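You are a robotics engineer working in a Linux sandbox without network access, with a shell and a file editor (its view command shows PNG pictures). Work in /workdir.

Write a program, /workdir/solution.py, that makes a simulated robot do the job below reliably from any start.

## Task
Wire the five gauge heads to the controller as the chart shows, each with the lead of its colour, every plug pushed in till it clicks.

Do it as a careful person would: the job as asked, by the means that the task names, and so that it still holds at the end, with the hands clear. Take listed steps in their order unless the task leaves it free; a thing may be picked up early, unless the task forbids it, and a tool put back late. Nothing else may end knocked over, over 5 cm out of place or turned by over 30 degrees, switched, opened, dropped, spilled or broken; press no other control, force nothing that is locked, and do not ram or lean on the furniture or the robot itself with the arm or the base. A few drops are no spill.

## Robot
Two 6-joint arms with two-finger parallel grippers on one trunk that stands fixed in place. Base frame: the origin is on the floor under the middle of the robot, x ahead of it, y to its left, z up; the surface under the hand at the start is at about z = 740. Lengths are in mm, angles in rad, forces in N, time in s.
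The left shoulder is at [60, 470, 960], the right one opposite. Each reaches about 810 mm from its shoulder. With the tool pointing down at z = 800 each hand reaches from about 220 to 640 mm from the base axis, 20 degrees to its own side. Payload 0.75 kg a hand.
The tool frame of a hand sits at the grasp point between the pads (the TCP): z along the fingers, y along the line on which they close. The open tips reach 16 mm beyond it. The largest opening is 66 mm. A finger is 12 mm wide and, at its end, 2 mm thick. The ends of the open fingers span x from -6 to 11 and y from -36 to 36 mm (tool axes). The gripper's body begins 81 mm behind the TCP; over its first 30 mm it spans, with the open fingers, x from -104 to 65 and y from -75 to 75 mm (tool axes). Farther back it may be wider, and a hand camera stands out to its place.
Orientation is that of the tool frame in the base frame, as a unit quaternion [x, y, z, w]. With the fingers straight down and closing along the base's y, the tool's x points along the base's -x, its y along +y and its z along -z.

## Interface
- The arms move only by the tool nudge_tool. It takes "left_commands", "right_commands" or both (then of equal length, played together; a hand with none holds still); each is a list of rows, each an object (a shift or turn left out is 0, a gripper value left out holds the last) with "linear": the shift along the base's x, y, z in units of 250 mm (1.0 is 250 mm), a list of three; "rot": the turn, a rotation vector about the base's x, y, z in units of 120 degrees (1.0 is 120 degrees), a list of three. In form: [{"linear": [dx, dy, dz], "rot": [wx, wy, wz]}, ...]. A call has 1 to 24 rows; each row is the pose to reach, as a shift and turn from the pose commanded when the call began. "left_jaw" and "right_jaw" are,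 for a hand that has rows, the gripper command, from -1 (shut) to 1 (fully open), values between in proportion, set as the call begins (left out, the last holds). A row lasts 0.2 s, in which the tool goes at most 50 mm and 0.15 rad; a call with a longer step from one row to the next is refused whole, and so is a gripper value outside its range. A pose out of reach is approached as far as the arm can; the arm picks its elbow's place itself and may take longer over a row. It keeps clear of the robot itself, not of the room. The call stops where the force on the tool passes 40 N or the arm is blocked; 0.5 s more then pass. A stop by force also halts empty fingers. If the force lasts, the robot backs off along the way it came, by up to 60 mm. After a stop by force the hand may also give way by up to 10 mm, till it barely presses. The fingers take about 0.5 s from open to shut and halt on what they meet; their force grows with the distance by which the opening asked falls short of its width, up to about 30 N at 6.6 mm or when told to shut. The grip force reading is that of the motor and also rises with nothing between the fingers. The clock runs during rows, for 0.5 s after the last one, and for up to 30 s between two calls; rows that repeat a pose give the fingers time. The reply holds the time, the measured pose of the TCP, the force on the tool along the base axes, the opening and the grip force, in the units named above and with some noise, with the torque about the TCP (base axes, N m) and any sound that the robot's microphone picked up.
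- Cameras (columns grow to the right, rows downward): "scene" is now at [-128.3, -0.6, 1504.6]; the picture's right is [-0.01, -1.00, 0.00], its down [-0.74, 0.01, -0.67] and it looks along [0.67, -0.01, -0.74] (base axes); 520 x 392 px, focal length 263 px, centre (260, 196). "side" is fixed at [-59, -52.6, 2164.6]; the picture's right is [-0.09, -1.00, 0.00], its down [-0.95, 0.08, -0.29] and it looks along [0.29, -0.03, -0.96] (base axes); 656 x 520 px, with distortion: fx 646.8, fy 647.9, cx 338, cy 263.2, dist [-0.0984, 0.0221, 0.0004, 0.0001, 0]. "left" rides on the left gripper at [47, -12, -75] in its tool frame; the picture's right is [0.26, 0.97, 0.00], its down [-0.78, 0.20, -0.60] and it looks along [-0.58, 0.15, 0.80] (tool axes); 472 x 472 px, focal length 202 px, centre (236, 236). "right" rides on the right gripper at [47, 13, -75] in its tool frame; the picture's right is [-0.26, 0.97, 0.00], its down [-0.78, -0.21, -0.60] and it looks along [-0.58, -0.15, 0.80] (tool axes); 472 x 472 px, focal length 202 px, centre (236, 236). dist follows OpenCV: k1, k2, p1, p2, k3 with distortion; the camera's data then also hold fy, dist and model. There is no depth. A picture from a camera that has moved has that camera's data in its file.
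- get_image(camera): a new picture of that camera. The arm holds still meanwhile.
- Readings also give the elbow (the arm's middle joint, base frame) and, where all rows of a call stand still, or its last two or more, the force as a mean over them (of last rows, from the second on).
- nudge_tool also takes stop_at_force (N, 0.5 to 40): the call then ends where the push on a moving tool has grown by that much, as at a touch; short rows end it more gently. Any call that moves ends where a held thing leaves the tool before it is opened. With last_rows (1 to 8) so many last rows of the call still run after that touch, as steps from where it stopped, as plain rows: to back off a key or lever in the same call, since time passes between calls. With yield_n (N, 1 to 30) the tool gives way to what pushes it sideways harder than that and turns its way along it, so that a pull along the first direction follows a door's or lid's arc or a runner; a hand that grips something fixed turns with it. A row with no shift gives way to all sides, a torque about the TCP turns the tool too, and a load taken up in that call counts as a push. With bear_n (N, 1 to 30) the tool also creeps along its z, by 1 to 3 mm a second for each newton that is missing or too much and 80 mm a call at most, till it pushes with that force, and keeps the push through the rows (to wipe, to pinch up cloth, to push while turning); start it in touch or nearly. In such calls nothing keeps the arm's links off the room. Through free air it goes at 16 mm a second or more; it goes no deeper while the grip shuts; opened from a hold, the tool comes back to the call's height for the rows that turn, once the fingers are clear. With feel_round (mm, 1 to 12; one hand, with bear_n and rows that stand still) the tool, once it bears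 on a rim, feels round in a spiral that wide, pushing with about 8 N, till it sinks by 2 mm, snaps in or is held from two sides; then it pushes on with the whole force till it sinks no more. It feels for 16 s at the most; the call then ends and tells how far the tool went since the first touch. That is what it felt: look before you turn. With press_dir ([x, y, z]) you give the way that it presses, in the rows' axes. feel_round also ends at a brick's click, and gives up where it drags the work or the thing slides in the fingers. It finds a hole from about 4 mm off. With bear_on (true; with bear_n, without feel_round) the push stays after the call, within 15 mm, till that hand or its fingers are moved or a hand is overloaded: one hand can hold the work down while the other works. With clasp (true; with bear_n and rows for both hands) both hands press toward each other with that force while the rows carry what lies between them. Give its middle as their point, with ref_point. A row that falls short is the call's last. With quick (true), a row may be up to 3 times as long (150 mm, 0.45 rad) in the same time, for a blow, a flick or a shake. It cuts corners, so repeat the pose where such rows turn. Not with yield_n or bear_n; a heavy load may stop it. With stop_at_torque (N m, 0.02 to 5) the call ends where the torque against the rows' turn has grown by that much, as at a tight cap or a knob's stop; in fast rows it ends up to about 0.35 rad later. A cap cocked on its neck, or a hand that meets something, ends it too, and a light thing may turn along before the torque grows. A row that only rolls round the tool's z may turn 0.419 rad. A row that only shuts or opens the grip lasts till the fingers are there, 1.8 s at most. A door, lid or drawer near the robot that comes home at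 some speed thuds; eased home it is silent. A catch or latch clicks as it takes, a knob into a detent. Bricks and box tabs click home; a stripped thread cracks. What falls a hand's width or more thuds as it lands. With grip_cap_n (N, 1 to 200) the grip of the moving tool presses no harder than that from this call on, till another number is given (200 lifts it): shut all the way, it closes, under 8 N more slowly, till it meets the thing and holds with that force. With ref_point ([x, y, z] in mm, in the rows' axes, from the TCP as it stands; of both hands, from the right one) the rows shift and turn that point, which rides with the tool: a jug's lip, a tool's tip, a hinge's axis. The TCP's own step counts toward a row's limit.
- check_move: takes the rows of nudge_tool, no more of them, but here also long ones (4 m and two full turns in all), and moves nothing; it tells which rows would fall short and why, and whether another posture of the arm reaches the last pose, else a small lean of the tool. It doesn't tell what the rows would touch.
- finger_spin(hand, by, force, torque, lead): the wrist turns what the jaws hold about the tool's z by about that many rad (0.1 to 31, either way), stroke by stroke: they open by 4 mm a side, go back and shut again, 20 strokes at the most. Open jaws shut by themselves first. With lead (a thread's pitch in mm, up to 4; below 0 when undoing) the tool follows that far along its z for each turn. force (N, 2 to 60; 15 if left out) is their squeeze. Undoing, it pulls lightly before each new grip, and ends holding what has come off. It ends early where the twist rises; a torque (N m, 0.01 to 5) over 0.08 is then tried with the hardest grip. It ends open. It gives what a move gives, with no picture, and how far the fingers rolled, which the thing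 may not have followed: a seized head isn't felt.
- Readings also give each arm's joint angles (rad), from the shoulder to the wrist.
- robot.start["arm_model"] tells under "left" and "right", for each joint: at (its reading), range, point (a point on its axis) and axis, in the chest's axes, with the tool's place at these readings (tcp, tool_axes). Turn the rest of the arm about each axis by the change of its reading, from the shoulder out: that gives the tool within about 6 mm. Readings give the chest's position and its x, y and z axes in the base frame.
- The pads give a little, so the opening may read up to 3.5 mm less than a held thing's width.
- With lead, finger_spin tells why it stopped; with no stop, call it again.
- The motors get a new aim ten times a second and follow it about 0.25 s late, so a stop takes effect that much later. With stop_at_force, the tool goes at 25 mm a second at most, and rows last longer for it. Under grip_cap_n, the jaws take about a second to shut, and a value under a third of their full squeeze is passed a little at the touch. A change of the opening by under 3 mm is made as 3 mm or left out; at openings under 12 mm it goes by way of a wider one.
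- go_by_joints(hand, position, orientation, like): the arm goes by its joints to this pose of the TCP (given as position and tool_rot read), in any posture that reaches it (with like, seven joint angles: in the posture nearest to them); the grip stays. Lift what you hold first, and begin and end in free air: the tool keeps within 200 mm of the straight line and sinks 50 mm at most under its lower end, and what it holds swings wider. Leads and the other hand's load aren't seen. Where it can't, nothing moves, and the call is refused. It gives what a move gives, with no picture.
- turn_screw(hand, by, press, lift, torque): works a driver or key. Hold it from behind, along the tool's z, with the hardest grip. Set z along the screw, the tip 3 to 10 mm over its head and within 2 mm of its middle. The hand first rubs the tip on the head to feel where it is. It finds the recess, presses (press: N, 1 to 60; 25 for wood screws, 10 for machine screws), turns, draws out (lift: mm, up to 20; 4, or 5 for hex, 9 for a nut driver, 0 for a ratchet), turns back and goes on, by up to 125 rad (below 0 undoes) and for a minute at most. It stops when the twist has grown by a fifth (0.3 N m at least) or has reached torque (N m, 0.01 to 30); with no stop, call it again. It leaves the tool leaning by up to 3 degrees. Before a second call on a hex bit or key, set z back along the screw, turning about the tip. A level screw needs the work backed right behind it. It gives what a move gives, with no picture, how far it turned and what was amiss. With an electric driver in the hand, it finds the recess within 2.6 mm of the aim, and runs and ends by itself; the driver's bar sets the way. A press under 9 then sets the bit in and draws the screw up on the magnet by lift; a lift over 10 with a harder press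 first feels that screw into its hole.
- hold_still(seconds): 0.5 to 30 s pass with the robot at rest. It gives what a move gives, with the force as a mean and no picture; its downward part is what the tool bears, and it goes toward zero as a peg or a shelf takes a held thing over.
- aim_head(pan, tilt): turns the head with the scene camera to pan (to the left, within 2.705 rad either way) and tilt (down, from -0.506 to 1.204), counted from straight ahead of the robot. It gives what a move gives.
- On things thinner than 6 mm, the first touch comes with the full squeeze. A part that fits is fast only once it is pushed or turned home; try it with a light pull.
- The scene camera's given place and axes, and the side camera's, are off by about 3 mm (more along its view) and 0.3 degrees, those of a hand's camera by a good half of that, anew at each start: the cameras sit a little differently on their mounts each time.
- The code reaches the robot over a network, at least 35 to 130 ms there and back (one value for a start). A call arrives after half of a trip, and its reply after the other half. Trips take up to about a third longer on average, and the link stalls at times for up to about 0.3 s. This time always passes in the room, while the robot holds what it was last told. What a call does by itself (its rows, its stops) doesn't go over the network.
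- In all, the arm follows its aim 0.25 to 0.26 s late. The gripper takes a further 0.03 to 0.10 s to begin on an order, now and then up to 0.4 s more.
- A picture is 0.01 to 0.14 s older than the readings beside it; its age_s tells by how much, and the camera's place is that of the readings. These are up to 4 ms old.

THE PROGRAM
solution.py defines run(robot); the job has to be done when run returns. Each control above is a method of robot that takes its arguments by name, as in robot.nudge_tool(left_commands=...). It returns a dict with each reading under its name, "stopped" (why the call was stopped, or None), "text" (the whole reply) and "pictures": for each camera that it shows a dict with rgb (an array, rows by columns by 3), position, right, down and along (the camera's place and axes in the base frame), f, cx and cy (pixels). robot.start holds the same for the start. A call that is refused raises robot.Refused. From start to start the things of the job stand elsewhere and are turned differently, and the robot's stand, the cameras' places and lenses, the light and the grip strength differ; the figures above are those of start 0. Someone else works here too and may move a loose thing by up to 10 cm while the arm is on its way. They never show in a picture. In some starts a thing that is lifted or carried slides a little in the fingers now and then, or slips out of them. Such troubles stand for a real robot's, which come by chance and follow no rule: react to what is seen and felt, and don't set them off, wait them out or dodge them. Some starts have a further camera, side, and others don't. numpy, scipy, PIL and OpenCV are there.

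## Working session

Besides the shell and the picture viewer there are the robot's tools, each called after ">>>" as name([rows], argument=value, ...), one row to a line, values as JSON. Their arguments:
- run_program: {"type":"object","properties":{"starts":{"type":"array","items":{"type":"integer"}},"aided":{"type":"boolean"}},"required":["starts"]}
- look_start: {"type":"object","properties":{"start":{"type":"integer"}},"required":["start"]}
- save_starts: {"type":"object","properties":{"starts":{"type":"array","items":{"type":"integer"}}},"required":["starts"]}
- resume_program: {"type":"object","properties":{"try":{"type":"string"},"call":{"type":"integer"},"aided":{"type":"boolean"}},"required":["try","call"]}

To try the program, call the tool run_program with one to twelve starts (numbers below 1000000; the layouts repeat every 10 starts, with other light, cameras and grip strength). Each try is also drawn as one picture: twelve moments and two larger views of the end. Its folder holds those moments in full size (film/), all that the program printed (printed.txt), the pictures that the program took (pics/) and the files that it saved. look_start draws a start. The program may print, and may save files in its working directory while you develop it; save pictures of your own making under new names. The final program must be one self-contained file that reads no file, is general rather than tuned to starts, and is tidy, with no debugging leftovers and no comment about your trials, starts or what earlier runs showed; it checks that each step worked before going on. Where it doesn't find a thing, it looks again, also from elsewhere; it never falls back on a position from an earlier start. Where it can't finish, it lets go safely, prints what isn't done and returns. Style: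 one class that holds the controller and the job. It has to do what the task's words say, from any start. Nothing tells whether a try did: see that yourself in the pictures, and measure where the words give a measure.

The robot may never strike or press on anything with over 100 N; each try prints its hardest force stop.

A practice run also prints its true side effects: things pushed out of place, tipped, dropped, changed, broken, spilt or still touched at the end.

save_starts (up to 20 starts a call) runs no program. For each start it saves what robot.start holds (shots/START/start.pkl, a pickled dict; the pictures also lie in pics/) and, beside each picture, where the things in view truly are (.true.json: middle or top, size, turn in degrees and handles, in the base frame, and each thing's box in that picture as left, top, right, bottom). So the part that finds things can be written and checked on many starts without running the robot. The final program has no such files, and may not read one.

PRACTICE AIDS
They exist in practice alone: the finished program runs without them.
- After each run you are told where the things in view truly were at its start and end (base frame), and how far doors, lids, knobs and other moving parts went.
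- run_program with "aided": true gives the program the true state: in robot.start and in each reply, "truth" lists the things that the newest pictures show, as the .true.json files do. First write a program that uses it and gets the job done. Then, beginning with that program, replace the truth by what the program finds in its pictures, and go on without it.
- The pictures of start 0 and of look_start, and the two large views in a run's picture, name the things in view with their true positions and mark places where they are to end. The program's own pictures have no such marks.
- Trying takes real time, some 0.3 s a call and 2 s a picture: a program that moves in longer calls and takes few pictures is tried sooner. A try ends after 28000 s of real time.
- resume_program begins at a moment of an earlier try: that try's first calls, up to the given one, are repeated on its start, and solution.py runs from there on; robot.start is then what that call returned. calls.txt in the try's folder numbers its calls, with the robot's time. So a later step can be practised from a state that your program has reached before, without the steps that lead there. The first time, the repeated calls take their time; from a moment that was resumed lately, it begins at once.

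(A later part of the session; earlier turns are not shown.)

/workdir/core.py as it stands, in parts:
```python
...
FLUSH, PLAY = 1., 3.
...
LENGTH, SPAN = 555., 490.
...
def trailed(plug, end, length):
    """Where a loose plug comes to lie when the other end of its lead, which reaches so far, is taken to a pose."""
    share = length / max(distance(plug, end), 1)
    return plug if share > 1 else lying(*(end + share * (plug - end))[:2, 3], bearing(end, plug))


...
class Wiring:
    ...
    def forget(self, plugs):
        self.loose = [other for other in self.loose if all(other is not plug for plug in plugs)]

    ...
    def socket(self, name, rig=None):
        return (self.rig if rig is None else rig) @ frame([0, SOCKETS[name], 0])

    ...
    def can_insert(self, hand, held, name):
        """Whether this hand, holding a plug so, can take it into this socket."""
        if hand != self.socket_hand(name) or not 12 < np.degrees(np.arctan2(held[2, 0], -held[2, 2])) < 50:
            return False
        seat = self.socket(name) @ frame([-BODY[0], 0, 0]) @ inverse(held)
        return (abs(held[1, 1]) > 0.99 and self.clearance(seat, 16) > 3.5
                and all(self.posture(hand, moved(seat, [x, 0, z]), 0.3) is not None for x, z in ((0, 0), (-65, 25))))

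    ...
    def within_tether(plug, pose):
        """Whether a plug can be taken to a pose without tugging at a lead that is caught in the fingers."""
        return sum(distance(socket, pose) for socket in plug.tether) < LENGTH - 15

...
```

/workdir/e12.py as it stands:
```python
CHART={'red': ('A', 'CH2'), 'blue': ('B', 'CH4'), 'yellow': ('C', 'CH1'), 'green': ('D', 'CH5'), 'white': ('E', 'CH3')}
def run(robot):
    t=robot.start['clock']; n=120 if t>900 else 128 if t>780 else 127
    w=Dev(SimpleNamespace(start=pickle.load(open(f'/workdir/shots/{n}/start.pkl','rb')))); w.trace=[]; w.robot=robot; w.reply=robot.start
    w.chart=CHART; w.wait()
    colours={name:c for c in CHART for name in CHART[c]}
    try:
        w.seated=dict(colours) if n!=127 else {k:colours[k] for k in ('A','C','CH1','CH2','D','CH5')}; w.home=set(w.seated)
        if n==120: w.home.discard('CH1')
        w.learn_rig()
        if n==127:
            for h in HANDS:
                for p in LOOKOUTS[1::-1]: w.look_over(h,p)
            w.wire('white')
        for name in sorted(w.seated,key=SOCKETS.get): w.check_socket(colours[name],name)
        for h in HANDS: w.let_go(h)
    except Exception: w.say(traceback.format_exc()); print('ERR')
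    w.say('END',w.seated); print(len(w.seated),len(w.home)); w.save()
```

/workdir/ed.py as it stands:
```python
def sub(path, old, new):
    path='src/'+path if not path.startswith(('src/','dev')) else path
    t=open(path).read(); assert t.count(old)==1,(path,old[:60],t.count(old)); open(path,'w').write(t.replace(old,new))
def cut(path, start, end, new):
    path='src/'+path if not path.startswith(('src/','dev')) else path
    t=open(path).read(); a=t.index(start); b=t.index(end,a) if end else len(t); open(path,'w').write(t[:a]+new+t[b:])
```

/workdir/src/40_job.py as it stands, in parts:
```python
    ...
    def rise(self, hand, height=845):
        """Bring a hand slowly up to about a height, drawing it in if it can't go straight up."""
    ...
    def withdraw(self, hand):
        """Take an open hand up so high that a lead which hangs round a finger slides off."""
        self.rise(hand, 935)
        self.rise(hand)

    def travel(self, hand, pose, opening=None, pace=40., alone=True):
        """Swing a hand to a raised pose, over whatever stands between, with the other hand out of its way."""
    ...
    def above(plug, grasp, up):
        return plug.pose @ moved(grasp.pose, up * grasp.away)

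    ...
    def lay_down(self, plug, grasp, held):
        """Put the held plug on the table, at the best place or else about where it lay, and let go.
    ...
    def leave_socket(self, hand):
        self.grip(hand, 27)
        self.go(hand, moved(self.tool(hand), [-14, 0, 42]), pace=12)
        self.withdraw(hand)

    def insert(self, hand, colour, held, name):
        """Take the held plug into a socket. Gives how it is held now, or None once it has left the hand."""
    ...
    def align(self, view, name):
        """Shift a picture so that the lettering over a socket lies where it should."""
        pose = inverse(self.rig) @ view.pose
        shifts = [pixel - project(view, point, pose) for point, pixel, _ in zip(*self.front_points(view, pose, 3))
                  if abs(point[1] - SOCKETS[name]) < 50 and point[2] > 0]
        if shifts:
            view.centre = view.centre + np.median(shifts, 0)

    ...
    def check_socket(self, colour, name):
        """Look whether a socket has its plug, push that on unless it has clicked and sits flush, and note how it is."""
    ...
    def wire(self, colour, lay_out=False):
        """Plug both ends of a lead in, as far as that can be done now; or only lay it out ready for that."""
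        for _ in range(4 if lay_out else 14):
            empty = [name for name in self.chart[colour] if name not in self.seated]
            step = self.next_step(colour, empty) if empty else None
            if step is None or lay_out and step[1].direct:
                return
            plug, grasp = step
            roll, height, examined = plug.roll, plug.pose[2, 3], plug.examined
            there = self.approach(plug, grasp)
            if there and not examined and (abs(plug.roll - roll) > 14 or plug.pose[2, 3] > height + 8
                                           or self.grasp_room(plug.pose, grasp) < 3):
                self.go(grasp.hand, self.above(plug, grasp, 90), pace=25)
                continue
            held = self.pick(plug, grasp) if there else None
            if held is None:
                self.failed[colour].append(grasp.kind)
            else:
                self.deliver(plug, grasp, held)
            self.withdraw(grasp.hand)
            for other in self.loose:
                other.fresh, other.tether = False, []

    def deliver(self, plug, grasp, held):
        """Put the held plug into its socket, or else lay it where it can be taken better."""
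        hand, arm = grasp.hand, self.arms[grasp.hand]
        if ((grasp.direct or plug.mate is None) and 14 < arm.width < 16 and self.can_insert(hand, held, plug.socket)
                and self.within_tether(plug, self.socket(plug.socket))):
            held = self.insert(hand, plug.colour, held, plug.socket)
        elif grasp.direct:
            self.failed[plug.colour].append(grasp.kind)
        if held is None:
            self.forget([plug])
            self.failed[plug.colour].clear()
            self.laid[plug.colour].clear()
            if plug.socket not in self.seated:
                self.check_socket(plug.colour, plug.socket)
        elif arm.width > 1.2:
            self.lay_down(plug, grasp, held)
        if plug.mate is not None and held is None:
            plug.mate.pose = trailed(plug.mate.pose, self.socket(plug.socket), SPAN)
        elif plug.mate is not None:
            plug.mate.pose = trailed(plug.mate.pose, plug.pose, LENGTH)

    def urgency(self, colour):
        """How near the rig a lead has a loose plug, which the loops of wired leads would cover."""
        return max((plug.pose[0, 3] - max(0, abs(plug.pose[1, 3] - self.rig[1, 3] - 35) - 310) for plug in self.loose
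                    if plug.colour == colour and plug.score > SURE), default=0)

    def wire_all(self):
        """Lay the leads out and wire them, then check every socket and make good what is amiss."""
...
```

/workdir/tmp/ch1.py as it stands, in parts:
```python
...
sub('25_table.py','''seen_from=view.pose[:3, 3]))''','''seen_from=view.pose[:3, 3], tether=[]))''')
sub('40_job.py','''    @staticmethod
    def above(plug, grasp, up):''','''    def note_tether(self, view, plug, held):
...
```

```bash
cd /workdir; for r in 020_start120 021_start128 022_start127; do echo == $r; grep -e INSPECT -e CLICK -e MISSED -e STOP -e HEARD -e TETHER -e PLAN -e FAILED -e LAID -e RIG runs/$r/log.txt | sed 's/(the readings are fro//; s/stopped (\(.*\)): the force on the tool passed its limit/\1/; s/array//g; s/, \[78.*//' | cut -c1-190; done
```

```text
== 020_start120
[45 t999 r96] RIG True [ 522. -108.    0.] [ 520.68 -109.04  795.48    0.01] sag [-0.06  0.14 -0.43 -0.19]
[48 t1002 r100] INSPECT white E 0.5 q1.00 [(([ 499.4, -350. ,  795. ]), 0.0, 91
[51 t1004 r104] INSPECT green D 0.9 q0.93 [(([ 498.4, -278.9,  795. ]), -3.0, 90
[54 t1007 r107] INSPECT green CH5 0.5 q0.95 [(([ 499.4, -193.9,  795. ]), -2.0, 90
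[57 t1009 r110] INSPECT blue CH4 0.3 q0.96 [(([ 500.4, -152. ,  795. ]), 0.0, 90
[60 t1012 r114] INSPECT white CH3 0.3 q1.00 [(([ 499.4, -110. ,  795. ]), 0.0, 90
[63 t1014 r117] INSPECT red CH2 0.8 q1.00 [(([499.4, -66.8, 795. ]), -4.0, 90
[66 t1017 r121] INSPECT yellow CH1 2.7 q1.00 [(([497.4, -27.1, 794. ]), 2.0, 92
[81 t1034 r151] CLICKED [0. 0.] | 8.7 8.7 8.8 8.8 8.9 9.3 11.1! 11.1 10.9
[87 t1041 r162] INSPECT yellow CH1 -0.2 q0.99 [(([499.4, -26. , 796. ]), 0.0, 88
[91 t1048 r171] INSPECT yellow C 0.7 q0.92 [(([499.4,  60. , 795. ]), -1.0, 90
[94 t1051 r174] INSPECT blue B 0.3 q0.97 [(([499.4, 130. , 795. ]), 0.0, 90
[97 t1053 r178] INSPECT red A 0.3 q0.99 [(([499.4, 200. , 795. ]), 0.0, 90
== 021_start128
[45 t867 r77] RIG True [513. -62.  -0.] [515.39 -58.12 794.41   0.  ] sag [-0.11 -1.31  0.24 -0.17]
[48 t870 r82] INSPECT white E 1.5 q0.73 [(([ 499.4, -300. ,  795. ]), 0.0, 90
[60 t882 r105] MISSED [0. 0.] | 8.2 8.1 8.3 8.3 8.3 8.4 8.4 8.5
[66 t889 r115] INSPECT white E 0.0 q0.82 [(([ 499.4, -300. ,  796. ]), 0.0, 88
[69 t891 r119] INSPECT green D -0.1 q0.87 [(([ 499.4, -230. ,  795. ]), 0.0, 90
[72 t894 r122] INSPECT green CH5 0.3 q0.96 [(([ 499.4, -144. ,  795. ]), 0.0, 90
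[75 t896 r125] INSPECT blue CH4 0.7 q0.99 [(([ 499.4, -102. ,  795. ]), 0.0, 91
[78 t898 r128] INSPECT white CH3 0.1 q1.00 [(([500.4, -60. , 795. ]), 0.0, 90
[81 t900 r131] INSPECT red CH2 3.3 q0.96 [(([497.4, -15.7, 794. ]), -6.0, 93
[100 t919 r165] MISSED [0. 0.] | 8.1 8.1 8.3 9.1 9.4 10.6 11.2 11.4 11.4 11.6 11.6 11.6 11.2
[106 t926 r176] INSPECT red CH2 -0.2 q0.99 [(([499.4, -18. , 796. ]), 0.0, 88
[110 t934 r186] INSPECT yellow CH1 0.2 q1.00 [(([500.4,  24. , 795. ]), 0.0, 90
[113 t936 r189] INSPECT yellow C 0.6 q1.00 [(([499.4, 110. , 795. ]), 0.0, 90
[116 t938 r192] INSPECT blue B 0.0 q0.98 [(([499.4, 180. , 795. ]), 1.0, 90
[119 t940 r195] INSPECT red A 0.1 q0.94 [(([499.4, 250. , 795. ]), 0.0, 90
== 022_start127
[32 t585 r55] TRAVEL FAILED right [ 453.2 -263.4  830. ] [-150.   35.  180.] None
[42 t598 r77] RIG True [ 523.   -113.      0.01] [ 513.21 -104.83  794.43    0.01] sag [-0.32 -0.51 -0.01  0.12]
[54 t617 r110] PLAN white E (397,-252,-57 r0) right direct tilt 21 lean 0 along 4 high 0 flip 0 open 28 cost 0.0
[68 t637 r158] TETHER white [np.float64(-275.0), np.float64(-189.0)]
[94 t660 r271] CLICKED [0.  0.5] -7.5 -6.6 | -2.4(1.1,-0.4) -0.7(0.4,-0.1) 0.3(0.2,-0.4) 0.9(0.4,-0.4) 1.6 4.0 4.9 5.0 5.6 8.2 10.2! 10.4 10.2
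[97 t665 r288] STOP stopped in row 4 (right hand): the force on the tool passed its limit at 40 N (the reading [([374., 411., 980.]), ([ 471., -337.,  891.])]
[98 t666 r290] GO FAILED right [ 480.9 -342.8  935. ] [ 179.5   19.2 -179.6]
[103 t672 r303] PLAN white CH3 (268,114,100 r0) right direct tilt 35 lean 0 along 4 high 0 flip 0 open 28 cost 0.0
[141 t715 r407] CLICKED [0.  0.5] -6.3 -4.4(0.2,0.4) | -1.3(0.3,1.0) -0.4(0.5,0.7) 0.4(0.4,0.6) 1.5 3.1 3.9 4.3 4.8 5.4 5.8 9.8! 10.1 9.9
[148 t722 r418] INSPECT white E 0.7 q0.94 [(([ 499.4, -350. ,  795. ]), 0.0, 91
[151 t725 r421] INSPECT green D 3.5 q0.78 [(([ 496.4, -283.3,  796. ]), 7.0, 89
[170 t743 r461] MISSED [0. 0.] | 7.5 7.3 7.4 7.3 7.2 7.4 8.3 8.8 9.9 10.6 10.8 11.4 11.6 11.3
[176 t750 r473] INSPECT green D 0.3 q0.75 [(([ 499.4, -280. ,  796. ]), -1.0, 88
[179 t753 r477] INSPECT green CH5 0.5 q0.95 [(([ 499.4, -194. ,  795. ]), 0.0, 90
[182 t755 r481] INSPECT white CH3 0.2 q1.00 [(([ 499.4, -110. ,  795. ]), 0.0, 90
[185 t758 r485] INSPECT red CH2 0.2 q0.95 [(([499.4, -68. , 795. ]), 0.0, 90
[188 t760 r489] INSPECT yellow CH1 0.2 q1.00 [(([499.4, -26. , 795. ]), 0.0, 90
[192 t767 r499] INSPECT yellow C 0.2 q0.99 [(([499.4,  60. , 795. ]), 0.0, 89
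[195 t770 r503] INSPECT red A 0.0 q0.99 [(([500.4, 200. , 795. ]), 0.0, 90
```

```bash
cd /workdir
python - <<'EOF'
from ed import *
sub('40_job.py','''[-14, 0, 42]), pace=12)
        self.withdraw(hand)
''','''[-14, 0, 42]), pace=12)
''')
cut('40_job.py','''    def deliver(self''','''    def urgency(''','''    def deliver(self, plug, grasp, held):
        """Put the held plug into its socket, or else lay it where it can be taken better."""
        hand, arm, origin = grasp.hand, self.arms[grasp.hand], self.above(plug, grasp, 90)
        if ((grasp.direct or plug.mate is None) and 14 < arm.width < 16 and self.can_insert(hand, held, plug.socket)
                and self.within_tether(plug, self.socket(plug.socket))):
            held = self.insert(hand, plug.colour, held, plug.socket)
        elif grasp.direct and not plug.tether:
            self.failed[plug.colour].append(grasp.kind)
        if held is not None and arm.width > 1.2:
            self.lay_down(plug, grasp, held)
        if plug.tether:
            # The caught lead slackens as the hand goes back the way it came.
            self.rise(hand)
            self.travel(hand, origin, 44, pace=15)
        self.withdraw(hand)
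        if held is None:
            self.forget([plug])
            self.failed[plug.colour].clear()
            self.laid[plug.colour].clear()
            if plug.socket not in self.seated:
                self.check_socket(plug.colour, plug.socket)
        if plug.mate is not None and held is None:
            plug.mate.pose = trailed(plug.mate.pose, self.socket(plug.socket), SPAN)
        elif plug.mate is not None:
            plug.mate.pose = trailed(plug.mate.pose, plug.pose, LENGTH)

''')
sub('40_job.py','''                self.failed[colour].append(grasp.kind)
            else:
                self.deliver(plug, grasp, held)
            self.withdraw(grasp.hand)
''','''                self.failed[colour].append(grasp.kind)
                self.withdraw(grasp.hand)
            else:
                self.deliver(plug, grasp, held)
''')
EOF
python build.py dev.py e12.py
```

```text
(no output)
```

>>> resume_program(try="017_start127", call=435, aided=true)

```text
start 127: the program ran to its end; ended at 765 s after 188 calls; force stops 0; side effects: none; picture: runs/023_start127/film.png
truly, at the start (base frame, mm): red gauge lead middle [342.0, -139.0, 743.0]; red gauge plug middle [308.0, 135.0, 748.0], turned 14.0 degrees; red gauge plug middle [359.0, -416.0, 747.0], turned -176.0 degrees; blue gauge lead middle [297.0, 30.0, 744.0]; blue gauge plug middle [361.0, 298.0, 747.0], turned -10.0 degrees; blue gauge plug middle [253.0, -240.0, 747.0], turned -178.0 degrees; yellow gauge lead middle [469.0, -127.0, 743.0]; yellow gauge plug middle [393.0, 139.0, 747.0], turned 18.0 degrees; yellow gauge plug middle [530.0, -396.0, 747.0], turned -169.0 degrees; green gauge lead middle [425.0, -14.0, 743.0]; green gauge plug middle [442.0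, 261.0, 747.0], turned 1.0 degrees; green gauge plug middle [405.0, -289.0, 747.0], turned 176.0 degrees; white gauge lead middle [279.0, -16.0, 743.0]; white gauge plug middle [272.0, 254.0, 747.0], turned -8.0 degrees; white gauge plug middle [320.0, -283.0, 747.0], turned 178.0 degrees
truly, at the end (base frame, mm): red gauge lead middle [389.0, 30.0, 762.0]; red gauge plug middle [503.0, 200.0, 795.0], turned -90.0 degrees; red gauge plug middle [502.0, -68.0, 795.0], turned -90.0 degrees; blue gauge lead middle [329.0, 24.0, 743.0]; blue gauge plug middle [361.0, 298.0, 747.0], turned -10.0 degrees; blue gauge plug middle [264.0, -237.0, 748.0], turned 146.0 degrees; yellow gauge lead middle [360.0, 10.0, 766.0]; yellow gauge plug middle [502.0, 60.0, 795.0], turned -90.0 degrees; yellow gauge plug middle [502.0, -26.0, 795.0], turned -90.0 degrees; green gauge lead middle [418.0, -221.0, 787.0]; green gauge plug middle [502.0, -194.0, 795.0], turned -90.0 degrees; green gauge plug middle [502.0, -280.0, 795.0], turned -90.0 degrees; white gauge lead middle [367.0, -226.0, 765.0]; white gauge plug middle [502.0, -110.0, 795.0], turned -90.0 degrees; white gauge plug middle [502.0, -350.0, 795.0], turned -90.0 degrees; box file middle [756.0, 520.0, 920.0], turned -90.0 degrees
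8 8
```

```bash
cd /workdir; r=$(ls runs | tail -1); echo $r; grep -e INSPECT -e CLICK -e MISSED -e STOP -e HEARD -e TETHER -e PLAN -e FAILED -e LAID runs/$r/log.txt | sed 's/(the readings are fro//; s/stopped (\(.*\)): the force on the tool passed its limit/\1/; s/array//g; s/, \[78.*//' | cut -c1-150
```

```text
023_start127
[32 t584 r57] TRAVEL FAILED right [ 453.8 -263.5  830. ] [-150.   35.  180.] None
[54 t616 r109] PLAN white E (397,-251,-57 r0) right direct tilt 21 lean 0 along 4 high 0 flip 0 open 28 cost 0.0
[67 t633 r144] TETHER white [np.float64(-274.0), np.float64(-188.0)]
[93 t657 r260] CLICKED [0.  0.5] -8.0 -6.3 | -2.8(0.5,0.2) -1.1(-0.0,0.1) -0.8(-0.1,0.2) 0.8(-0.3,0.2) 2.8 3.2 4.1 4.3 5.0 5.8 8.5! 9.6 9.5
[101 t670 r285] PLAN white CH3 (268,113,100 r0) right direct tilt 35 lean 0 along 4 high 0 flip 0 open 28 cost 0.0
[138 t712 r382] CLICKED [0.  0.5] -7.6 -5.7 | -1.8(-0.7,0.4) -0.5(0.4,0.3) -0.3(0.4,0.2) 1.0(0.2,0.6) 3.1 4.3 4.5 4.9 5.5 6.1 9.7! 10.2 10.0
[145 t720 r393] INSPECT white E 0.6 q0.91 [(([ 499.4, -350. ,  795. ]), 0.0, 91
[148 t722 r396] INSPECT green D 1.7 q0.83 [(([ 498.4, -281.1,  795. ]), 2.0, 89
[162 t737 r421] MISSED [0. 0.] | 9.1 9.1 9.4 9.9 10.3 10.5 10.6 10.5
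[167 t742 r429] INSPECT green D 0.2 q0.79 [(([ 499.4, -280. ,  795. ]), 0.0, 90
[170 t745 r432] INSPECT green CH5 0.3 q1.00 [(([ 499.4, -194. ,  795. ]), 0.0, 90
[173 t748 r436] INSPECT white CH3 0.2 q1.00 [(([ 499.4, -110. ,  795. ]), 0.0, 90
[176 t750 r440] INSPECT red CH2 0.3 q0.98 [(([499.4, -68. , 795. ]), 0.0, 90
[179 t752 r443] INSPECT yellow CH1 0.1 q1.00 [(([499.4, -26. , 795. ]), 0.0, 90
[183 t759 r453] INSPECT yellow C 0.1 q0.98 [(([499.4,  60. , 795. ]), 0.0, 89
[186 t762 r457] INSPECT red A 0.2 q0.94 [(([500.4, 200. , 795. ]), 0.0, 90
```

```bash
cd /workdir && ls && wc -l src/* && cat build.py && cat dev.py
```

```text
atlas.py
ba.py
ba2.py
ba3.py
build.py
cl.py
core.py
dev.py
dviews.py
e1.py
e10.py
e11.py
e12.py
e2.py
e3.py
e4.py
e5.py
e6.py
e7.py
e8.py
e9.py
ecommon.py
ed.py
front.py
geo.py
ink.png
kin.py
lib.py
lsv.py
mk.sh
pics
plugfit.py
runs
shots
solution.py
src
start0
t1.py
t10.py
t11.py
t12.py
t13.py
t14.py
t15.py
t16.py
t17.py
t18.py
t19.py
t2.py
t20.py
t21.py
t22.py
t23.py
t24.py
t25.py
t26.py
t27.py
t28.py
t29.py
t3.py
t30.py
t31.py
t32.py
t33.py
t34.py
t35.py
t36.py
t37.py
t38.py
t39.py
t4.py
t40.py
t41.py
t5.py
t6.py
t7.py
t8.py
t9.py
tmp
tools.py
viewrun.py
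vw.py
  167 src/00_head.py
  212 src/10_arm.py
  327 src/20_see.py
   69 src/22_chart.py
  168 src/25_table.py
  218 src/30_plan.py
  444 src/40_job.py
 1605 total
import sys,glob,base64,cv2,textwrap
ink=cv2.imread('ink.png',0); b=base64.b64encode(cv2.imencode('.png',(ink>0).astype('uint8')*255,[cv2.IMWRITE_PNG_BILEVEL,1,cv2.IMWRITE_PNG_COMPRESSION,9])[1]).decode()
txt=''.join(open(f).read() for f in sorted(glob.glob('src/*.py')))
txt=txt.replace('@INK@','(\n'+'\n'.join("    '"+l+"'" for l in textwrap.wrap(b,108))+')')
open('core.py','w').write(txt)
extra=''.join('\n\n'+open(f).read() for f in sys.argv[1:])
open('solution.py','w').write(txt+extra)
import pickle, time, traceback
np.set_printoptions(precision=2, suppress=True, linewidth=200)
def show(p):
    return f"{np.round(p[:3,3],1)} {np.round(Rotation.from_matrix(p[:3,:3]).as_euler('ZYX',degrees=True),1)}"
def hshow(held):
    g=inverse(held); return f"tip {np.round(apply(g,[0,0,16.5]),1)} tilt {np.degrees(np.arctan2(g[0,2],-g[2,2])):.1f} yaxis {g[:3,1].round(2)}"
class Dev(Wiring):
    def __init__(s, robot):
        s.f=open('log.txt','w'); s.views=[]; s.calls=[]; s.n=0; s.truth=robot.start.get('truth'); s.t0=time.time(); s.watch=None; s.fits=[]
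        super().__init__(robot)
    def say(s,*a):
        print(f"[{s.n} t{s.reply['clock']:.0f} r{time.time()-s.t0:.0f}]",*a,file=s.f); s.f.flush()
    def call(s,control,**k):
        ok=super().call(control,**k); s.n+=1
        if not ok:
            try: getattr(s.robot,control)(**k)
            except Exception as e: s.say('REFUSED',control,str(e)[:300])
            return ok
        s.calls.append((s.n,control,k,{a:b for a,b in s.reply.items() if a not in('pictures','truth','text')},{h:s.arms[h].joints.copy() for h in HANDS}))
        if s.reply['stopped']: s.say('STOP',s.reply['stopped'][:90],[s.tool(h)[:3,3].round() for h in HANDS])
        if 'reach' in s.reply['text']: s.say('REACH',[l for l in s.reply['text'].split('\n') if 'reach' in l])
        if s.reply.get('heard') and not(s.watch and s.reply['heard']=='snap'): s.say('HEARD',s.reply['heard'])
        if s.watch:
            h,held,sock=s.watch; e=s.tip_error(h,held,sock); s.trace.append('%.1f'%e[0]+('(%.1f,%.1f)'%tuple(e[1:]) if -5<e[0]<1.5 else '')+('!' if s.reply.get('heard') else '')+('S' if s.reply['stopped'] else ''))
        return ok
    def look(s,cam):
        if cam in HANDS: s.wait()
        r=s.robot.get_image(camera=cam); s.n+=1; s.truth=r.get('truth')
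        v=s.view_of(cam,r['pictures'][cam]); v.n=s.n; v.truth=s.truth; v.seated=dict(s.seated); v.rig=s.rig; v.errors=s.errors.copy(); v.width=s.arms[cam].width if cam in HANDS else 0; s.views.append(v); return v
    def fit_front(s,view,*a):
        view.front=super().fit_front(view,*a); return view.front
    def fit_plug(s,view,*a,**k):
        f=super().fit_plug(view,*a,**k)
        if f is not None: s.fits.append(f)
        return f
    def bestfit(s,view,pose):
        view.fit=min(s.fits,key=lambda f:np.linalg.norm(f.pose[:2,3]-pose[:2,3]),default=None); return view.fit
    def sight_rig(s,view):
        before=inverse(s.rig)@view.pose
        r=super().sight_rig(view)
        if r is None: s.say('rig NOT seen',view.camera)
        else:
            g=gap(before,view.front.pose); s.say('rig',view.camera,'n',view.front.count,'jump',g[:3],np.degrees(g[3:]),'misfit %.1f'%s.sightings[-1].misfit,'loc-glob',(r[:3,3]-s.rig[:3,3]))
        return r
    def learn_arms(s,p):
        r=super().learn_arms(p); e=s.errors; s.say('RIG',r,p,e[:4],'sag',np.degrees(e[4:8]))
        for h in HANDS:
            a=e[s.arms[h].errors]; s.say(h,np.degrees(a[:6]),a[6:9],np.degrees(a[9:12]),a[12:])
        return r
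    def chart_evidence(s,v,p):
        e=super().chart_evidence(v,p); s.say('chart view',v.camera,p,e.max(2)[1:].ravel()); return e
    def read_chart(s,p):
        r=super().read_chart(p); s.say('CHART',p,r); return r
    def tplugs(s,col):
        return [(frame(np.array(t['centre'],float),turn('z',t['yaw']+90))@frame([-2.6,0,0]),t) for t in s.truth or [] if t['name']==col+' gauge plug']
    def near(s,col,pos):
        tr=sorted(s.tplugs(col),key=lambda a:np.linalg.norm(a[0][:3,3]-pos))[:1]
        return [(p[:3,3].round(1),t['yaw']+90,t['tilt'],t['foot_top_z']) for p,t in tr]
    def map_table(s,view):
        view.kind='survey'; super().map_table(view)
        s.say('survey',view.camera,view.tool[:3,3].round(),' '.join(f"{p.colour[0]}({p.pose[0,3]:.0f},{p.pose[1,3]:.0f},{heading(p.pose):.0f}|{p.score:.2f})" for p in s.loose if p.fresh))
    def gtxt(s,g): return None if g is None else f"{g.hand} {'direct' if g.direct else 'move'} tilt {g.tilt} lean {g.lean} along {g.kind[0]} high {g.kind[1]} flip {g.flip} open {g.opening} cost {g.cost:.1f}"
    def choose_grasp(s,p,*a):
        g=super().choose_grasp(p,*a)
        if g: s.say('  option',p.socket,p.pose[:3,3].round(),'%.0f roll %.0f'%(heading(p.pose),p.roll),s.gtxt(g))
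        return g
    def next_step(s,colour,sockets):
        r=super().next_step(colour,sockets); s.say('PLAN',colour,r and f"{r[0].socket} ({r[0].pose[0,3]:.0f},{r[0].pose[1,3]:.0f},{heading(r[0].pose):.0f} r{r[0].roll:.0f}) "+s.gtxt(r[1])); return r
    def examine(s,view,plug,*a):
        s.fits=[]; view.kind='close'; view.colour=plug.colour; view.expected=plug.pose.copy(); r=super().examine(view,plug,*a); f=s.bestfit(view,plug.pose)
        s.say('close',r,None if f is None else 'q%.2f '%f.quality+show(f.pose),'truth',s.near(plug.colour,plug.pose[:3,3])); return r
    def fit_held(s,view,colour,held):
        s.fits=[]; view.kind='held'; view.colour=colour; view.expected=view.tool@held; r=super().fit_held(view,colour,held); f=s.bestfit(view,view.tool@r)
        s.say('held',None if f is None else 'q%.2f '%f.quality+hshow(r),'w',s.arms[view.camera].width); return r
    def grip(s,h,opening):
        r=super().grip(h,opening); s.say('grip',h,opening,'->',r,'at',s.tool(h)[:3,3].round(1),'F',s.reply[h+'_wrist_force']); return r
    def choose_place(s,*a):
        t=time.process_time(); r=super().choose_place(*a); s.say('  place',None if r[1] is None else show(r[1]),'cost %.1f %.1fs'%(r[0],time.process_time()-t)); return r
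    def lay_down(s,plug,*a):
        super().lay_down(plug,*a); s.say('LAID',plug.colour,show(plug.pose)); s.look('scene')
    def run_in(s,h,held,sock,off):
        s.watch=(h,held,sock); s.trace=[]
        r=super().run_in(h,held,sock,off); s.watch=None
        if r is None: s.say('RUN-IN FAILED',' '.join(s.trace))
        s.trace=s.trace[-2:]; return r
    def note_tether(s,view,plug,held):
        super().note_tether(view,plug,held)
        if plug.tether: s.say('TETHER',plug.colour,[t[1,3].round() for t in plug.tether])
    def press(s,h,held,sock,off,lag,*a):
        s.watch=(h,held,sock); s.trace.append('|')
        r=super().press(h,held,sock,off,lag,*a); s.watch=None
        s.say('CLICKED' if r else 'MISSED',off,' '.join(s.trace)); s.trace=[]; return r
    def inspect(s,colour,name):
        s.fits=[]; r=super().inspect(colour,name); v=s.views[-1]; v.kind='inspect'; v.colour=colour; v.name=name; f=v.fit=max(s.fits,key=lambda f:f.quality,default=None)
        s.say('INSPECT',colour,name,r and round(r,1),f and 'q%.2f'%f.quality,s.near(colour,s.socket(name)[:3,3])); return r
    def get_ready(s):
        try: return super().get_ready()
        except Exception: s.say(traceback.format_exc()); raise
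    def wire_all(s):
        try: super().wire_all()
        except Exception: s.say(traceback.format_exc()); raise
    def wire(s,*a,**k):
        n=s.n; super().wire(*a,**k)
        if s.n>n: s.say('SEATED',len(s.seated),*s.seated); s.look('scene'); s.save()
    def travel(s,h,pose,*a,**k):
        r=super().travel(h,pose,*a,**k)
        if not r: s.say('TRAVEL FAILED',h,show(pose),s.posture(h,pose,.1))
        return r
    def go(s,h,pose,*a,**k):
        r=super().go(h,pose,*a,**k)
        if not r: s.say('GO FAILED',h,show(pose))
        return r
    def save(s):
        V=[SimpleNamespace(**{k:x for k,x in vars(v).items() if k not in('free','fingers','rgb')}) for v in s.views]
        pickle.dump(dict(views=V,calls=s.calls,errors=s.errors,sightings=s.sightings,arms=s.arms,rig=s.rig),open('dump.pkl','wb'))
def run(robot):
    w=Dev(robot); w.trace=[]
    try: w.run()
    except Exception: w.say(traceback.format_exc()); print('ERR')
    w.say('END',w.seated,len(w.home)); w.save()
```

```bash
cd /workdir && cat src/00_head.py src/10_arm.py
```

```text
"""Wire five gauge heads to their controller with two arms and their cameras.

Poses are 4 x 4 matrices in the base frame; lengths are in mm, angles in rad unless
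a name says degrees. The rig's frame has its origin in the middle of socket CH3,
x into the sockets and y to the left. A plug's frame has its origin in the middle of
its body, x towards its nose and z across its thin side.
"""
import base64
from types import SimpleNamespace

import cv2
import numpy as np
from scipy.ndimage import gaussian_filter1d
from scipy.spatial.transform import Rotation

HANDS = ('left', 'right')
SIDE = {'left': 1, 'right': -1}
JOINTS = [0, 1, 3, 4, 5, 6]

# The bench, the rig and the leads as built.
GAUGES = {'A': 310, 'B': 240, 'C': 170, 'D': -170, 'E': -240}
CHANNELS = {'CH1': 84, 'CH2': 42, 'CH3': 0, 'CH4': -42, 'CH5': -84}
SOCKETS = {**GAUGES, **CHANNELS}
TABLE = 740.
SOCKET_HEIGHT = 55.
# A plug: half the sizes of its body, the radius of the body's edges, and how far ahead its nose ends.
BODY = np.array([15., 8., 7.])
ROUNDING = 2.1
TIP = BODY[0] + 11.
# How far a plug may stand out of its socket: to count as flush, and with its latch still holding.
FLUSH, PLAY = 1., 3.
COLOURS = ('red', 'blue', 'yellow', 'green', 'white')
# How far a lead reaches: from plug to plug, and from a socket that holds one plug to the other.
LENGTH, SPAN = 555., 490.
# How far to either side of the rig's middle, and of the robot's, a plug may be laid down.
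ASIDE = 620.
# What a hand must not touch: boxes in the rig's frame (from, to), and the robot's own front edge (x, z).
RIG_BOXES = [((0, -114, -55), (90, 114, 40)), ((24, -275, -55), (80, 345, -28)), ((65, -335, -55), (200, 405, 45)),
             *(((0, y - 23, -25), (70, y + 23, 31)) for y in GAUGES.values())]
CHART_BOX = ((160, -500, -55), (400, 600, 280))
LEDGE = (177., 834.)
# The chart's form: the height of its middle row, its lean in degrees, and its rows' places up the sheet.
CHART_HEIGHT, CHART_LEAN, CHART_ROWS = 878., 33., (68, 34, 0, -34, -68)

# The lettering of the rig's front, three pixels to the millimetre, as a PNG.
FRONT_SCALE, FRONT_LEFT, FRONT_TOP = 3., 345., 44.
FRONT_INK = @INK@
# Parts of the front that are matched one by one: y, z, half width, half height.
PATCHES = np.array(
    [p for y in GAUGES.values() for p in
     [(y, 0, 10, 7), (y, 17, 11, 9), (y + 9, -16.5, 9, 5.5), (y - 9, -16.5, 9, 5.5)]]
    + [p for y in CHANNELS.values() for p in [(y, 0, 10, 8), (y + 6, 24, 12, 8), (y - 12, 24, 7, 8)]]
    + [(y, -39.5, 11, 6) for y in range(90, -91, -20)])

# Sections of a finger along the tool's z: z, x from and to, y from and to beyond its pad.
FINGER = [(16.5, -4, 5.5, 0, 2), (0, -9, 9.5, 0, 9), (-38, -23, 21, 2, 22), (-50, -30, 30, 3, 25),
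          (-57, -29, 29, 3, 26), (-60, -23, 22, 4, 26), (-75, -23, 22, 4, 26)]
# The rest of the hand as boxes in the tool's frame: the rail, two cameras and the wrist.
HAND_BOXES = [((-25, -76, -96), (20, 76, -73)), ((40, -30, -90), (65, 30, -68)), ((-110, -28, -140), (-50, 28, -97)),
              ((-35, -35, -200), (35, 35, -96))]
# The joints' stiffness in N mm to the rad, and where to aim beside a socket's middle (y, z), try after try.
STIFFNESS = 1000. * np.array([220, 220, 340, 600, 600, 600])
OFFSETS = [(0, .5), (0, .5), (0, 1.8), (1.3, .5), (-1.3, .5), (0, -1)]
# The left hand's places for looking over the table (x, y, z, yaw, tilt); the first is also where it waits.
LOOKOUTS = [(375, 410, 975, -15, -14), (378, 115, 985, -15, -14), (460, 115, 935, -15, 4), (460, 400, 935, -15, 4),
            (400, 600, 975, -15, -14)]
SPARE_LOOKOUTS = [(x, y, 865, yaw, tilt) for x, yaw, tilt in ((290, 20, -5), (370, -40, 0), (420, 10, 15))
                  for y in (650, 500, 350, 200, 50)]
# The map of the table: mm to a cell, and the cells' places.
CELL = 2.
MAP_X, MAP_Y = np.arange(170, 560, CELL), np.arange(-800, 800, CELL)
SURE = 1.  # the score from which a shape on the table is taken for a plug without a second look


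def frame(position=(0, 0, 0), rotation=np.eye(3)):
    pose = np.eye(4)
    pose[:3, :3], pose[:3, 3] = rotation, position
    return pose


def turn(axes, *degrees):
    return Rotation.from_euler(axes, degrees if len(axes) > 1 else degrees[0], degrees=True).as_matrix()


def apply(pose, points):
    return np.asarray(points, float) @ pose[:3, :3].T + pose[:3, 3]


def inverse(pose):
    return frame(-pose[:3, 3] @ pose[:3, :3], pose[:3, :3].T)


def moved(pose, step):
    """The pose shifted by step[:3] and turned about its own origin by step[3:]."""
    step = np.asarray(step, float)
    rotation = cv2.Rodrigues(step[3:])[0] if len(step) > 3 else np.eye(3)
    return frame(pose[:3, 3] + step[:3], rotation @ pose[:3, :3])


def gap(start, end):
    """The step that moves one pose onto another."""
    rotation = Rotation.from_matrix(end[:3, :3] @ start[:3, :3].T)
    return np.r_[end[:3, 3] - start[:3, 3], rotation.as_rotvec()]


def heading(pose):
    return np.degrees(np.arctan2(pose[1, 0], pose[0, 0]))


def distance(pose, other):
    """How far apart two poses are, seen from above."""
    return np.hypot(*(pose[:2, 3] - other[:2, 3]))


def bearing(origin, pose):
    """The direction in degrees in which a pose lies from another, seen from above."""
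    return np.degrees(np.arctan2(*(pose[1::-1, 3] - origin[1::-1, 3])))


def lying(x, y, yaw):
    """The pose of a plug that lies flat on the table."""
    cos, sin = np.cos(np.radians(yaw)), np.sin(np.radians(yaw))
    return frame([x, y, TABLE + BODY[2]], [[cos, -sin, 0], [sin, cos, 0], [0, 0, 1]])


def trailed(plug, end, length):
    """Where a loose plug comes to lie when the other end of its lead, which reaches so far, is taken to a pose."""
    share = length / max(distance(plug, end), 1)
    return plug if share > 1 else lying(*(end + share * (plug - end))[:2, 3], bearing(end, plug))


def slack(apart):
    """The cost of pushing a stiff lead together till a loose plug is so far from a socket: it shoves and rolls."""
    return max(0, SPAN - apart) / 80 + max(0, SPAN - 70 - apart) / 18


def grid(*axes):
    return np.stack(np.meshgrid(*axes, indexing='ij'), -1).reshape(-1, len(axes))


def tool_frame(position, yaw=0., tilt=0., lean=0.):
    """Fingers down, their ends swung by tilt towards yaw and by lean to its left."""
    return frame(position, turn('ZXY', yaw, lean, -tilt) @ np.diag([-1., 1., -1.]))


def project(view, points, pose=None):
    pose = view.pose if pose is None else pose
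    local = (np.asarray(points, float) - pose[:3, 3]) @ pose[:3, :3]
    return local[..., :2] / np.maximum(local[..., 2:], 1e-3) * view.f + view.centre


def pixel_rates(view, points, pose, pivot):
    """How the points' pixels change as they are moved about the pivot: n x 2 x 6."""
    local = (points - pose[:3, 3]) @ pose[:3, :3]
    depth = local[:, 2, None, None]
    rates = view.f / depth * (pose[:3, :2].T - local[:, :2, None] / depth * pose[:3, 2])
    return np.concatenate([rates, np.cross((points - pivot)[:, None], rates)], 2)


def sample(image, pixels):
    return cv2.remap(image, pixels.astype(np.float32), None, cv2.INTER_LINEAR)


def peak(before, at, after):
    return np.clip(0.5 * (before - after) / (before - 2 * at + after - 1e-9), -1, 1)


class Wiring:
    """The controller of both arms and the wiring job."""

    def __init__(self, robot):
        self.robot = robot
        self.reply = robot.start
        self.clicks = 0
        self.arms = {hand: self.arm_model(hand) for hand in HANDS}
        self.ink = cv2.imdecode(np.frombuffer(base64.b64decode(FRONT_INK), np.uint8), cv2.IMREAD_GRAYSCALE)
        self.front = self.front_picture(self.ink)
        self.plug_parts = self.plug_model()
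        self.hull, self.hull_side = self.hand_model()
        self.usual_grasp = self.grasp_of(35).pose
        self.cover = {colour: np.zeros((len(MAP_X), len(MAP_Y)), np.float32) for colour in COLOURS}
        self.loose = []
        self.seated = {}
        self.home = set()
        self.failed = {colour: [] for colour in COLOURS}
        self.laid = {colour: [] for colour in COLOURS}
        self.sightings = []
        self.errors = np.zeros(40)
        self.errors_prior = np.zeros(40)
        self.spread = np.r_[10, 12, 3, .015, [.04] * 4, 2 * ([.04] * 6 + [1.5] * 3 + [.003] * 3 + [2.] * 3 + [0])]
        self.rig = None
        self.chart = None

    # ----------------------------------------------------------------- the arms

    def arm_model(self, hand):
        start = self.robot.start
        model = start['arm_model'][hand]
        chest = frame(start['chest position'], Rotation.from_matrix(np.array(start['chest axes']).T).as_matrix())
        axes = np.array(model['axis'])[JOINTS] @ chest[:3, :3].T
        tool = self.read_tool(hand)
        arm = SimpleNamespace(
            rest=np.array(model['at'])[JOINTS], limits=np.array(model['range'])[JOINTS],
            points=apply(chest, np.array(model['point'])[JOINTS]),
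            axes=axes / np.linalg.norm(axes, axis=1)[:, None],
            tool=chest @ frame(model['tcp'], Rotation.from_matrix(np.array(model['tool_axes']).T).as_matrix()),
            mount=inverse(tool) @ self.camera_pose(start['pictures'][hand]),
            errors=slice(8, 23) if hand == 'left' else slice(24, 39),
            lag=np.array([[-2, -40, -12, 0, -3, 0], [2, -5, 0, 0, -3, 0]]) / 1000,
            way=np.ones(6), command=tool, width=start[hand + '_grip_width'])
        arm.joints = arm.rest.copy()
        arm.aim = arm.rest.copy()
        return arm

    def read_tool(self, hand):
        return frame(self.reply[hand + '_position'], Rotation.from_quat(self.reply[hand + '_tool_rot']).as_matrix())

    def forward(self, hand, joints):
        """The tool's pose at these joint angles, and its rates of change with them."""
        arm = self.arms[hand]
        rotation, shift = np.eye(3), np.zeros(3)
        axes, points = np.empty((6, 3)), np.empty((6, 3))
        for k in range(6):
            axes[k], points[k] = rotation @ arm.axes[k], rotation @ arm.points[k] + shift
            rotation = rotation @ cv2.Rodrigues(arm.axes[k] * (joints[k] - arm.rest[k]))[0]
            shift = points[k] - rotation @ arm.points[k]
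        pose = frame(shift, rotation) @ arm.tool
        return pose, np.vstack([np.cross(axes, pose[:3, 3] - points).T, axes.T])

    def solve_joints(self, hand, pose, joints, model=None):
        """Joint angles near the given ones for a pose, and by how much they miss it."""
        model = model or self.forward
        limits = self.arms[hand].limits
        weight = np.array([1, 1, 1, 200, 200, 200.])
        for _ in range(30):
            reached, rates = model(hand, joints)[:2]
            miss = gap(reached, pose) * weight
            if np.abs(miss).max() < 0.01:
                break
            rates = rates * weight[:, None]
            step = np.linalg.solve(rates.T @ rates + 4 * np.eye(6), rates.T @ miss)
            joints = np.clip(joints + step * min(1, 0.4 / np.abs(step).max()), limits[:, 0], limits[:, 1])
        return joints, np.linalg.norm(miss)

    def true_forward(self, hand, joints):
        """As forward, with the errors that the cameras have found; also the joints' loads."""
        errors = self.errors[self.arms[hand].errors]
        pose, rates = self.forward(hand, joints)
        load = (rates[2] + np.cross(rates[3:].T, -110 * pose[:3, 2])[:, 2])[1:5] / 1000
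        pose, rates = self.forward(hand, joints + errors[:6] + np.r_[0, self.errors[4:8] * load, 0])
        return moved(pose, errors[12:15]), rates, load

    def tool(self, hand):
        return self.true_forward(hand, self.arms[hand].joints)[0]

    def mount(self, hand):
        arm = self.arms[hand]
        return moved(arm.mount, self.errors[arm.errors][6:12])

    def call(self, control, **arguments):
        """Run one of the robot's controls and take in its readings; tell whether it was accepted."""
        try:
            self.reply = getattr(self.robot, control)(**arguments)
        except self.robot.Refused:
            return False
        self.clicks += any(word in str(self.reply.get('heard')) for word in ('snap', 'click'))
        for hand, arm in self.arms.items():
            joints = np.array(self.reply[hand + '_joint angles'])[JOINTS]
            pose, rates = self.forward(hand, joints)
            weight = np.array([12, 12, 12, 1500, 1500, 1500.])
            rates = rates * weight[:, None]
            miss = gap(pose, self.read_tool(hand)) * weight
            arm.joints = joints + np.linalg.solve(rates.T @ rates + 1600. ** 2 * np.eye(6), rates.T @ miss)
            arm.width = self.reply[hand + '_grip_width']
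        return True

    def wait(self, seconds=0.5):
        self.call('hold_still', seconds=seconds)

    def send(self, hand, poses, opening=None, **options):
        """Command these poses of the read tool in turn; tell whether the arm went unstopped."""
        arm = self.arms[hand]
        if opening is not None:
            options[hand + '_jaw'] = float(np.clip(opening / 33 - 1, -1, 1))
        for first in range(0, len(poses), 24):
            part = poses[first:first + 24]
            steps = [gap(arm.command, pose) for pose in part]
            rows = [{'linear': (s[:3] / 250).tolist(), 'rot': (s[3:] / np.radians(120)).tolist()} for s in steps]
            if not self.call('nudge_tool', **{hand + '_commands': rows}, **options):
                return False
            if self.reply['stopped'] or 'out of reach' in self.reply['text']:
                arm.command, arm.aim = self.read_tool(hand), arm.joints
                self.recover(hand)
                return False
            arm.command = part[-1]
            for pose in part[2::3] + part[-1:]:
                arm.aim = self.solve_joints(hand, pose, arm.aim)[0]
        return True

    def aim_at(self, hand, aim):
        """Command these joint angles, near the present ones; tell whether the arm went unstopped."""
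        arm = self.arms[hand]
        aim = np.clip(aim, arm.limits[:, 0] + 0.005, arm.limits[:, 1] - 0.005)
        pose = self.forward(hand, aim)[0]
        if not self.call('go_by_joints', hand=hand, position=pose[:3, 3].tolist(), like=np.insert(aim, 2, 0).tolist(),
                         orientation=Rotation.from_matrix(pose[:3, :3]).as_quat().tolist()):
            return False
        arm.command, arm.aim = (self.read_tool(hand), arm.joints) if self.reply['stopped'] else (pose, aim)
        return not self.reply['stopped']

    def recover(self, hand):
        """Command the pose that the arm has, so that it presses on nothing and the command is known."""
        arm = self.arms[hand]
        self.aim_at(hand, arm.joints + arm.lag.mean(0))

    @staticmethod
    def line(start, end, pace=40., least=1):
        step = gap(start, end)
        count = int(np.ceil(max(np.linalg.norm(step[:3]) / pace, np.linalg.norm(step[3:]) / 0.13, least)))
        return [moved(start, step * k / count) for k in range(1, count + 1)]

    def swing(self, hand, start, end, hop, pace, model):
        """Poses along a straight way of the joints, lifted by hop in the middle."""
        def poses(count):
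            return [moved(model(hand, start + (end - start) * share)[0], [0, 0, hop * np.sin(np.pi * share)])
                    for share in np.linspace(0, 1, count + 1)]

        trial = poses(20)
        steps = np.array([gap(*pair) for pair in zip(trial, trial[1:])])
        rows = max(np.linalg.norm(steps[:, :3], axis=1).max() / pace, np.linalg.norm(steps[:, 3:], axis=1).max() / 0.13)
        return poses(int(20 * rows) + 1)[1:]

    def drive(self, hand, joints, opening=None, pace=40., least=1, hop=None):
        """Bring the joints to these readings, allowing for and learning their friction."""
        arm = self.arms[hand]
        before = arm.joints
        need = joints - before
        moving = np.abs(need) > 0.0004
        way = np.where(moving, np.sign(need), arm.way)
        side = (way > 0).astype(int), np.arange(6)
        aim = np.where(moving, joints + arm.lag[side], arm.aim)
        aim = np.clip(aim, arm.limits[:, 0] + 0.005, arm.limits[:, 1] - 0.005)
        if hop is None:
            path = self.line(arm.command, self.forward(hand, aim)[0], pace, least)
        else:
            path = self.swing(hand, arm.aim, aim, hop, pace, self.forward)
        if not self.send(hand, path, opening):
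            return False
        went = (arm.joints - before) * way
        surprise = arm.aim - arm.joints - arm.lag[side]
        gain = np.where(went > 0.001, [.5, .7, .5, .3, .3, .3], [.7, 1, .7, .3, .3, .3]) * moving
        change = np.clip(gain * surprise, -0.02, 0.02)
        arm.lag[side] += change
        arm.lag[1 - side[0], side[1]] += change * [.5, 0, .3, 1, 1, 1]
        arm.way = way
        return True

    def joints_for(self, hand, pose, joints=None):
        """The readings at which the tool truly has this pose, or None if there are none."""
        joints = self.arms[hand].joints if joints is None else joints
        start = self.true_forward(hand, joints)[0]
        for between in self.line(start, pose, 120.)[2:-1:3] + [pose]:
            joints, miss = self.solve_joints(hand, between, joints, self.true_forward)
        return joints if miss < 1 else None

    def go(self, hand, pose, opening=None, pace=40., within=None):
        """Move the tool straight to a true pose, and correct it till it is within so many mm."""
        for attempt in range(4):
            joints = self.joints_for(hand, pose)
            if joints is None or not self.drive(hand, joints, opening, pace, 1 + (attempt > 0)):
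                return False
            if within is None or np.linalg.norm(gap(self.tool(hand), pose)[:3]) < within:
                break
        return True

    def grip(self, hand, opening):
        self.send(hand, [self.arms[hand].command] * 2, opening)
        return self.arms[hand].width
```

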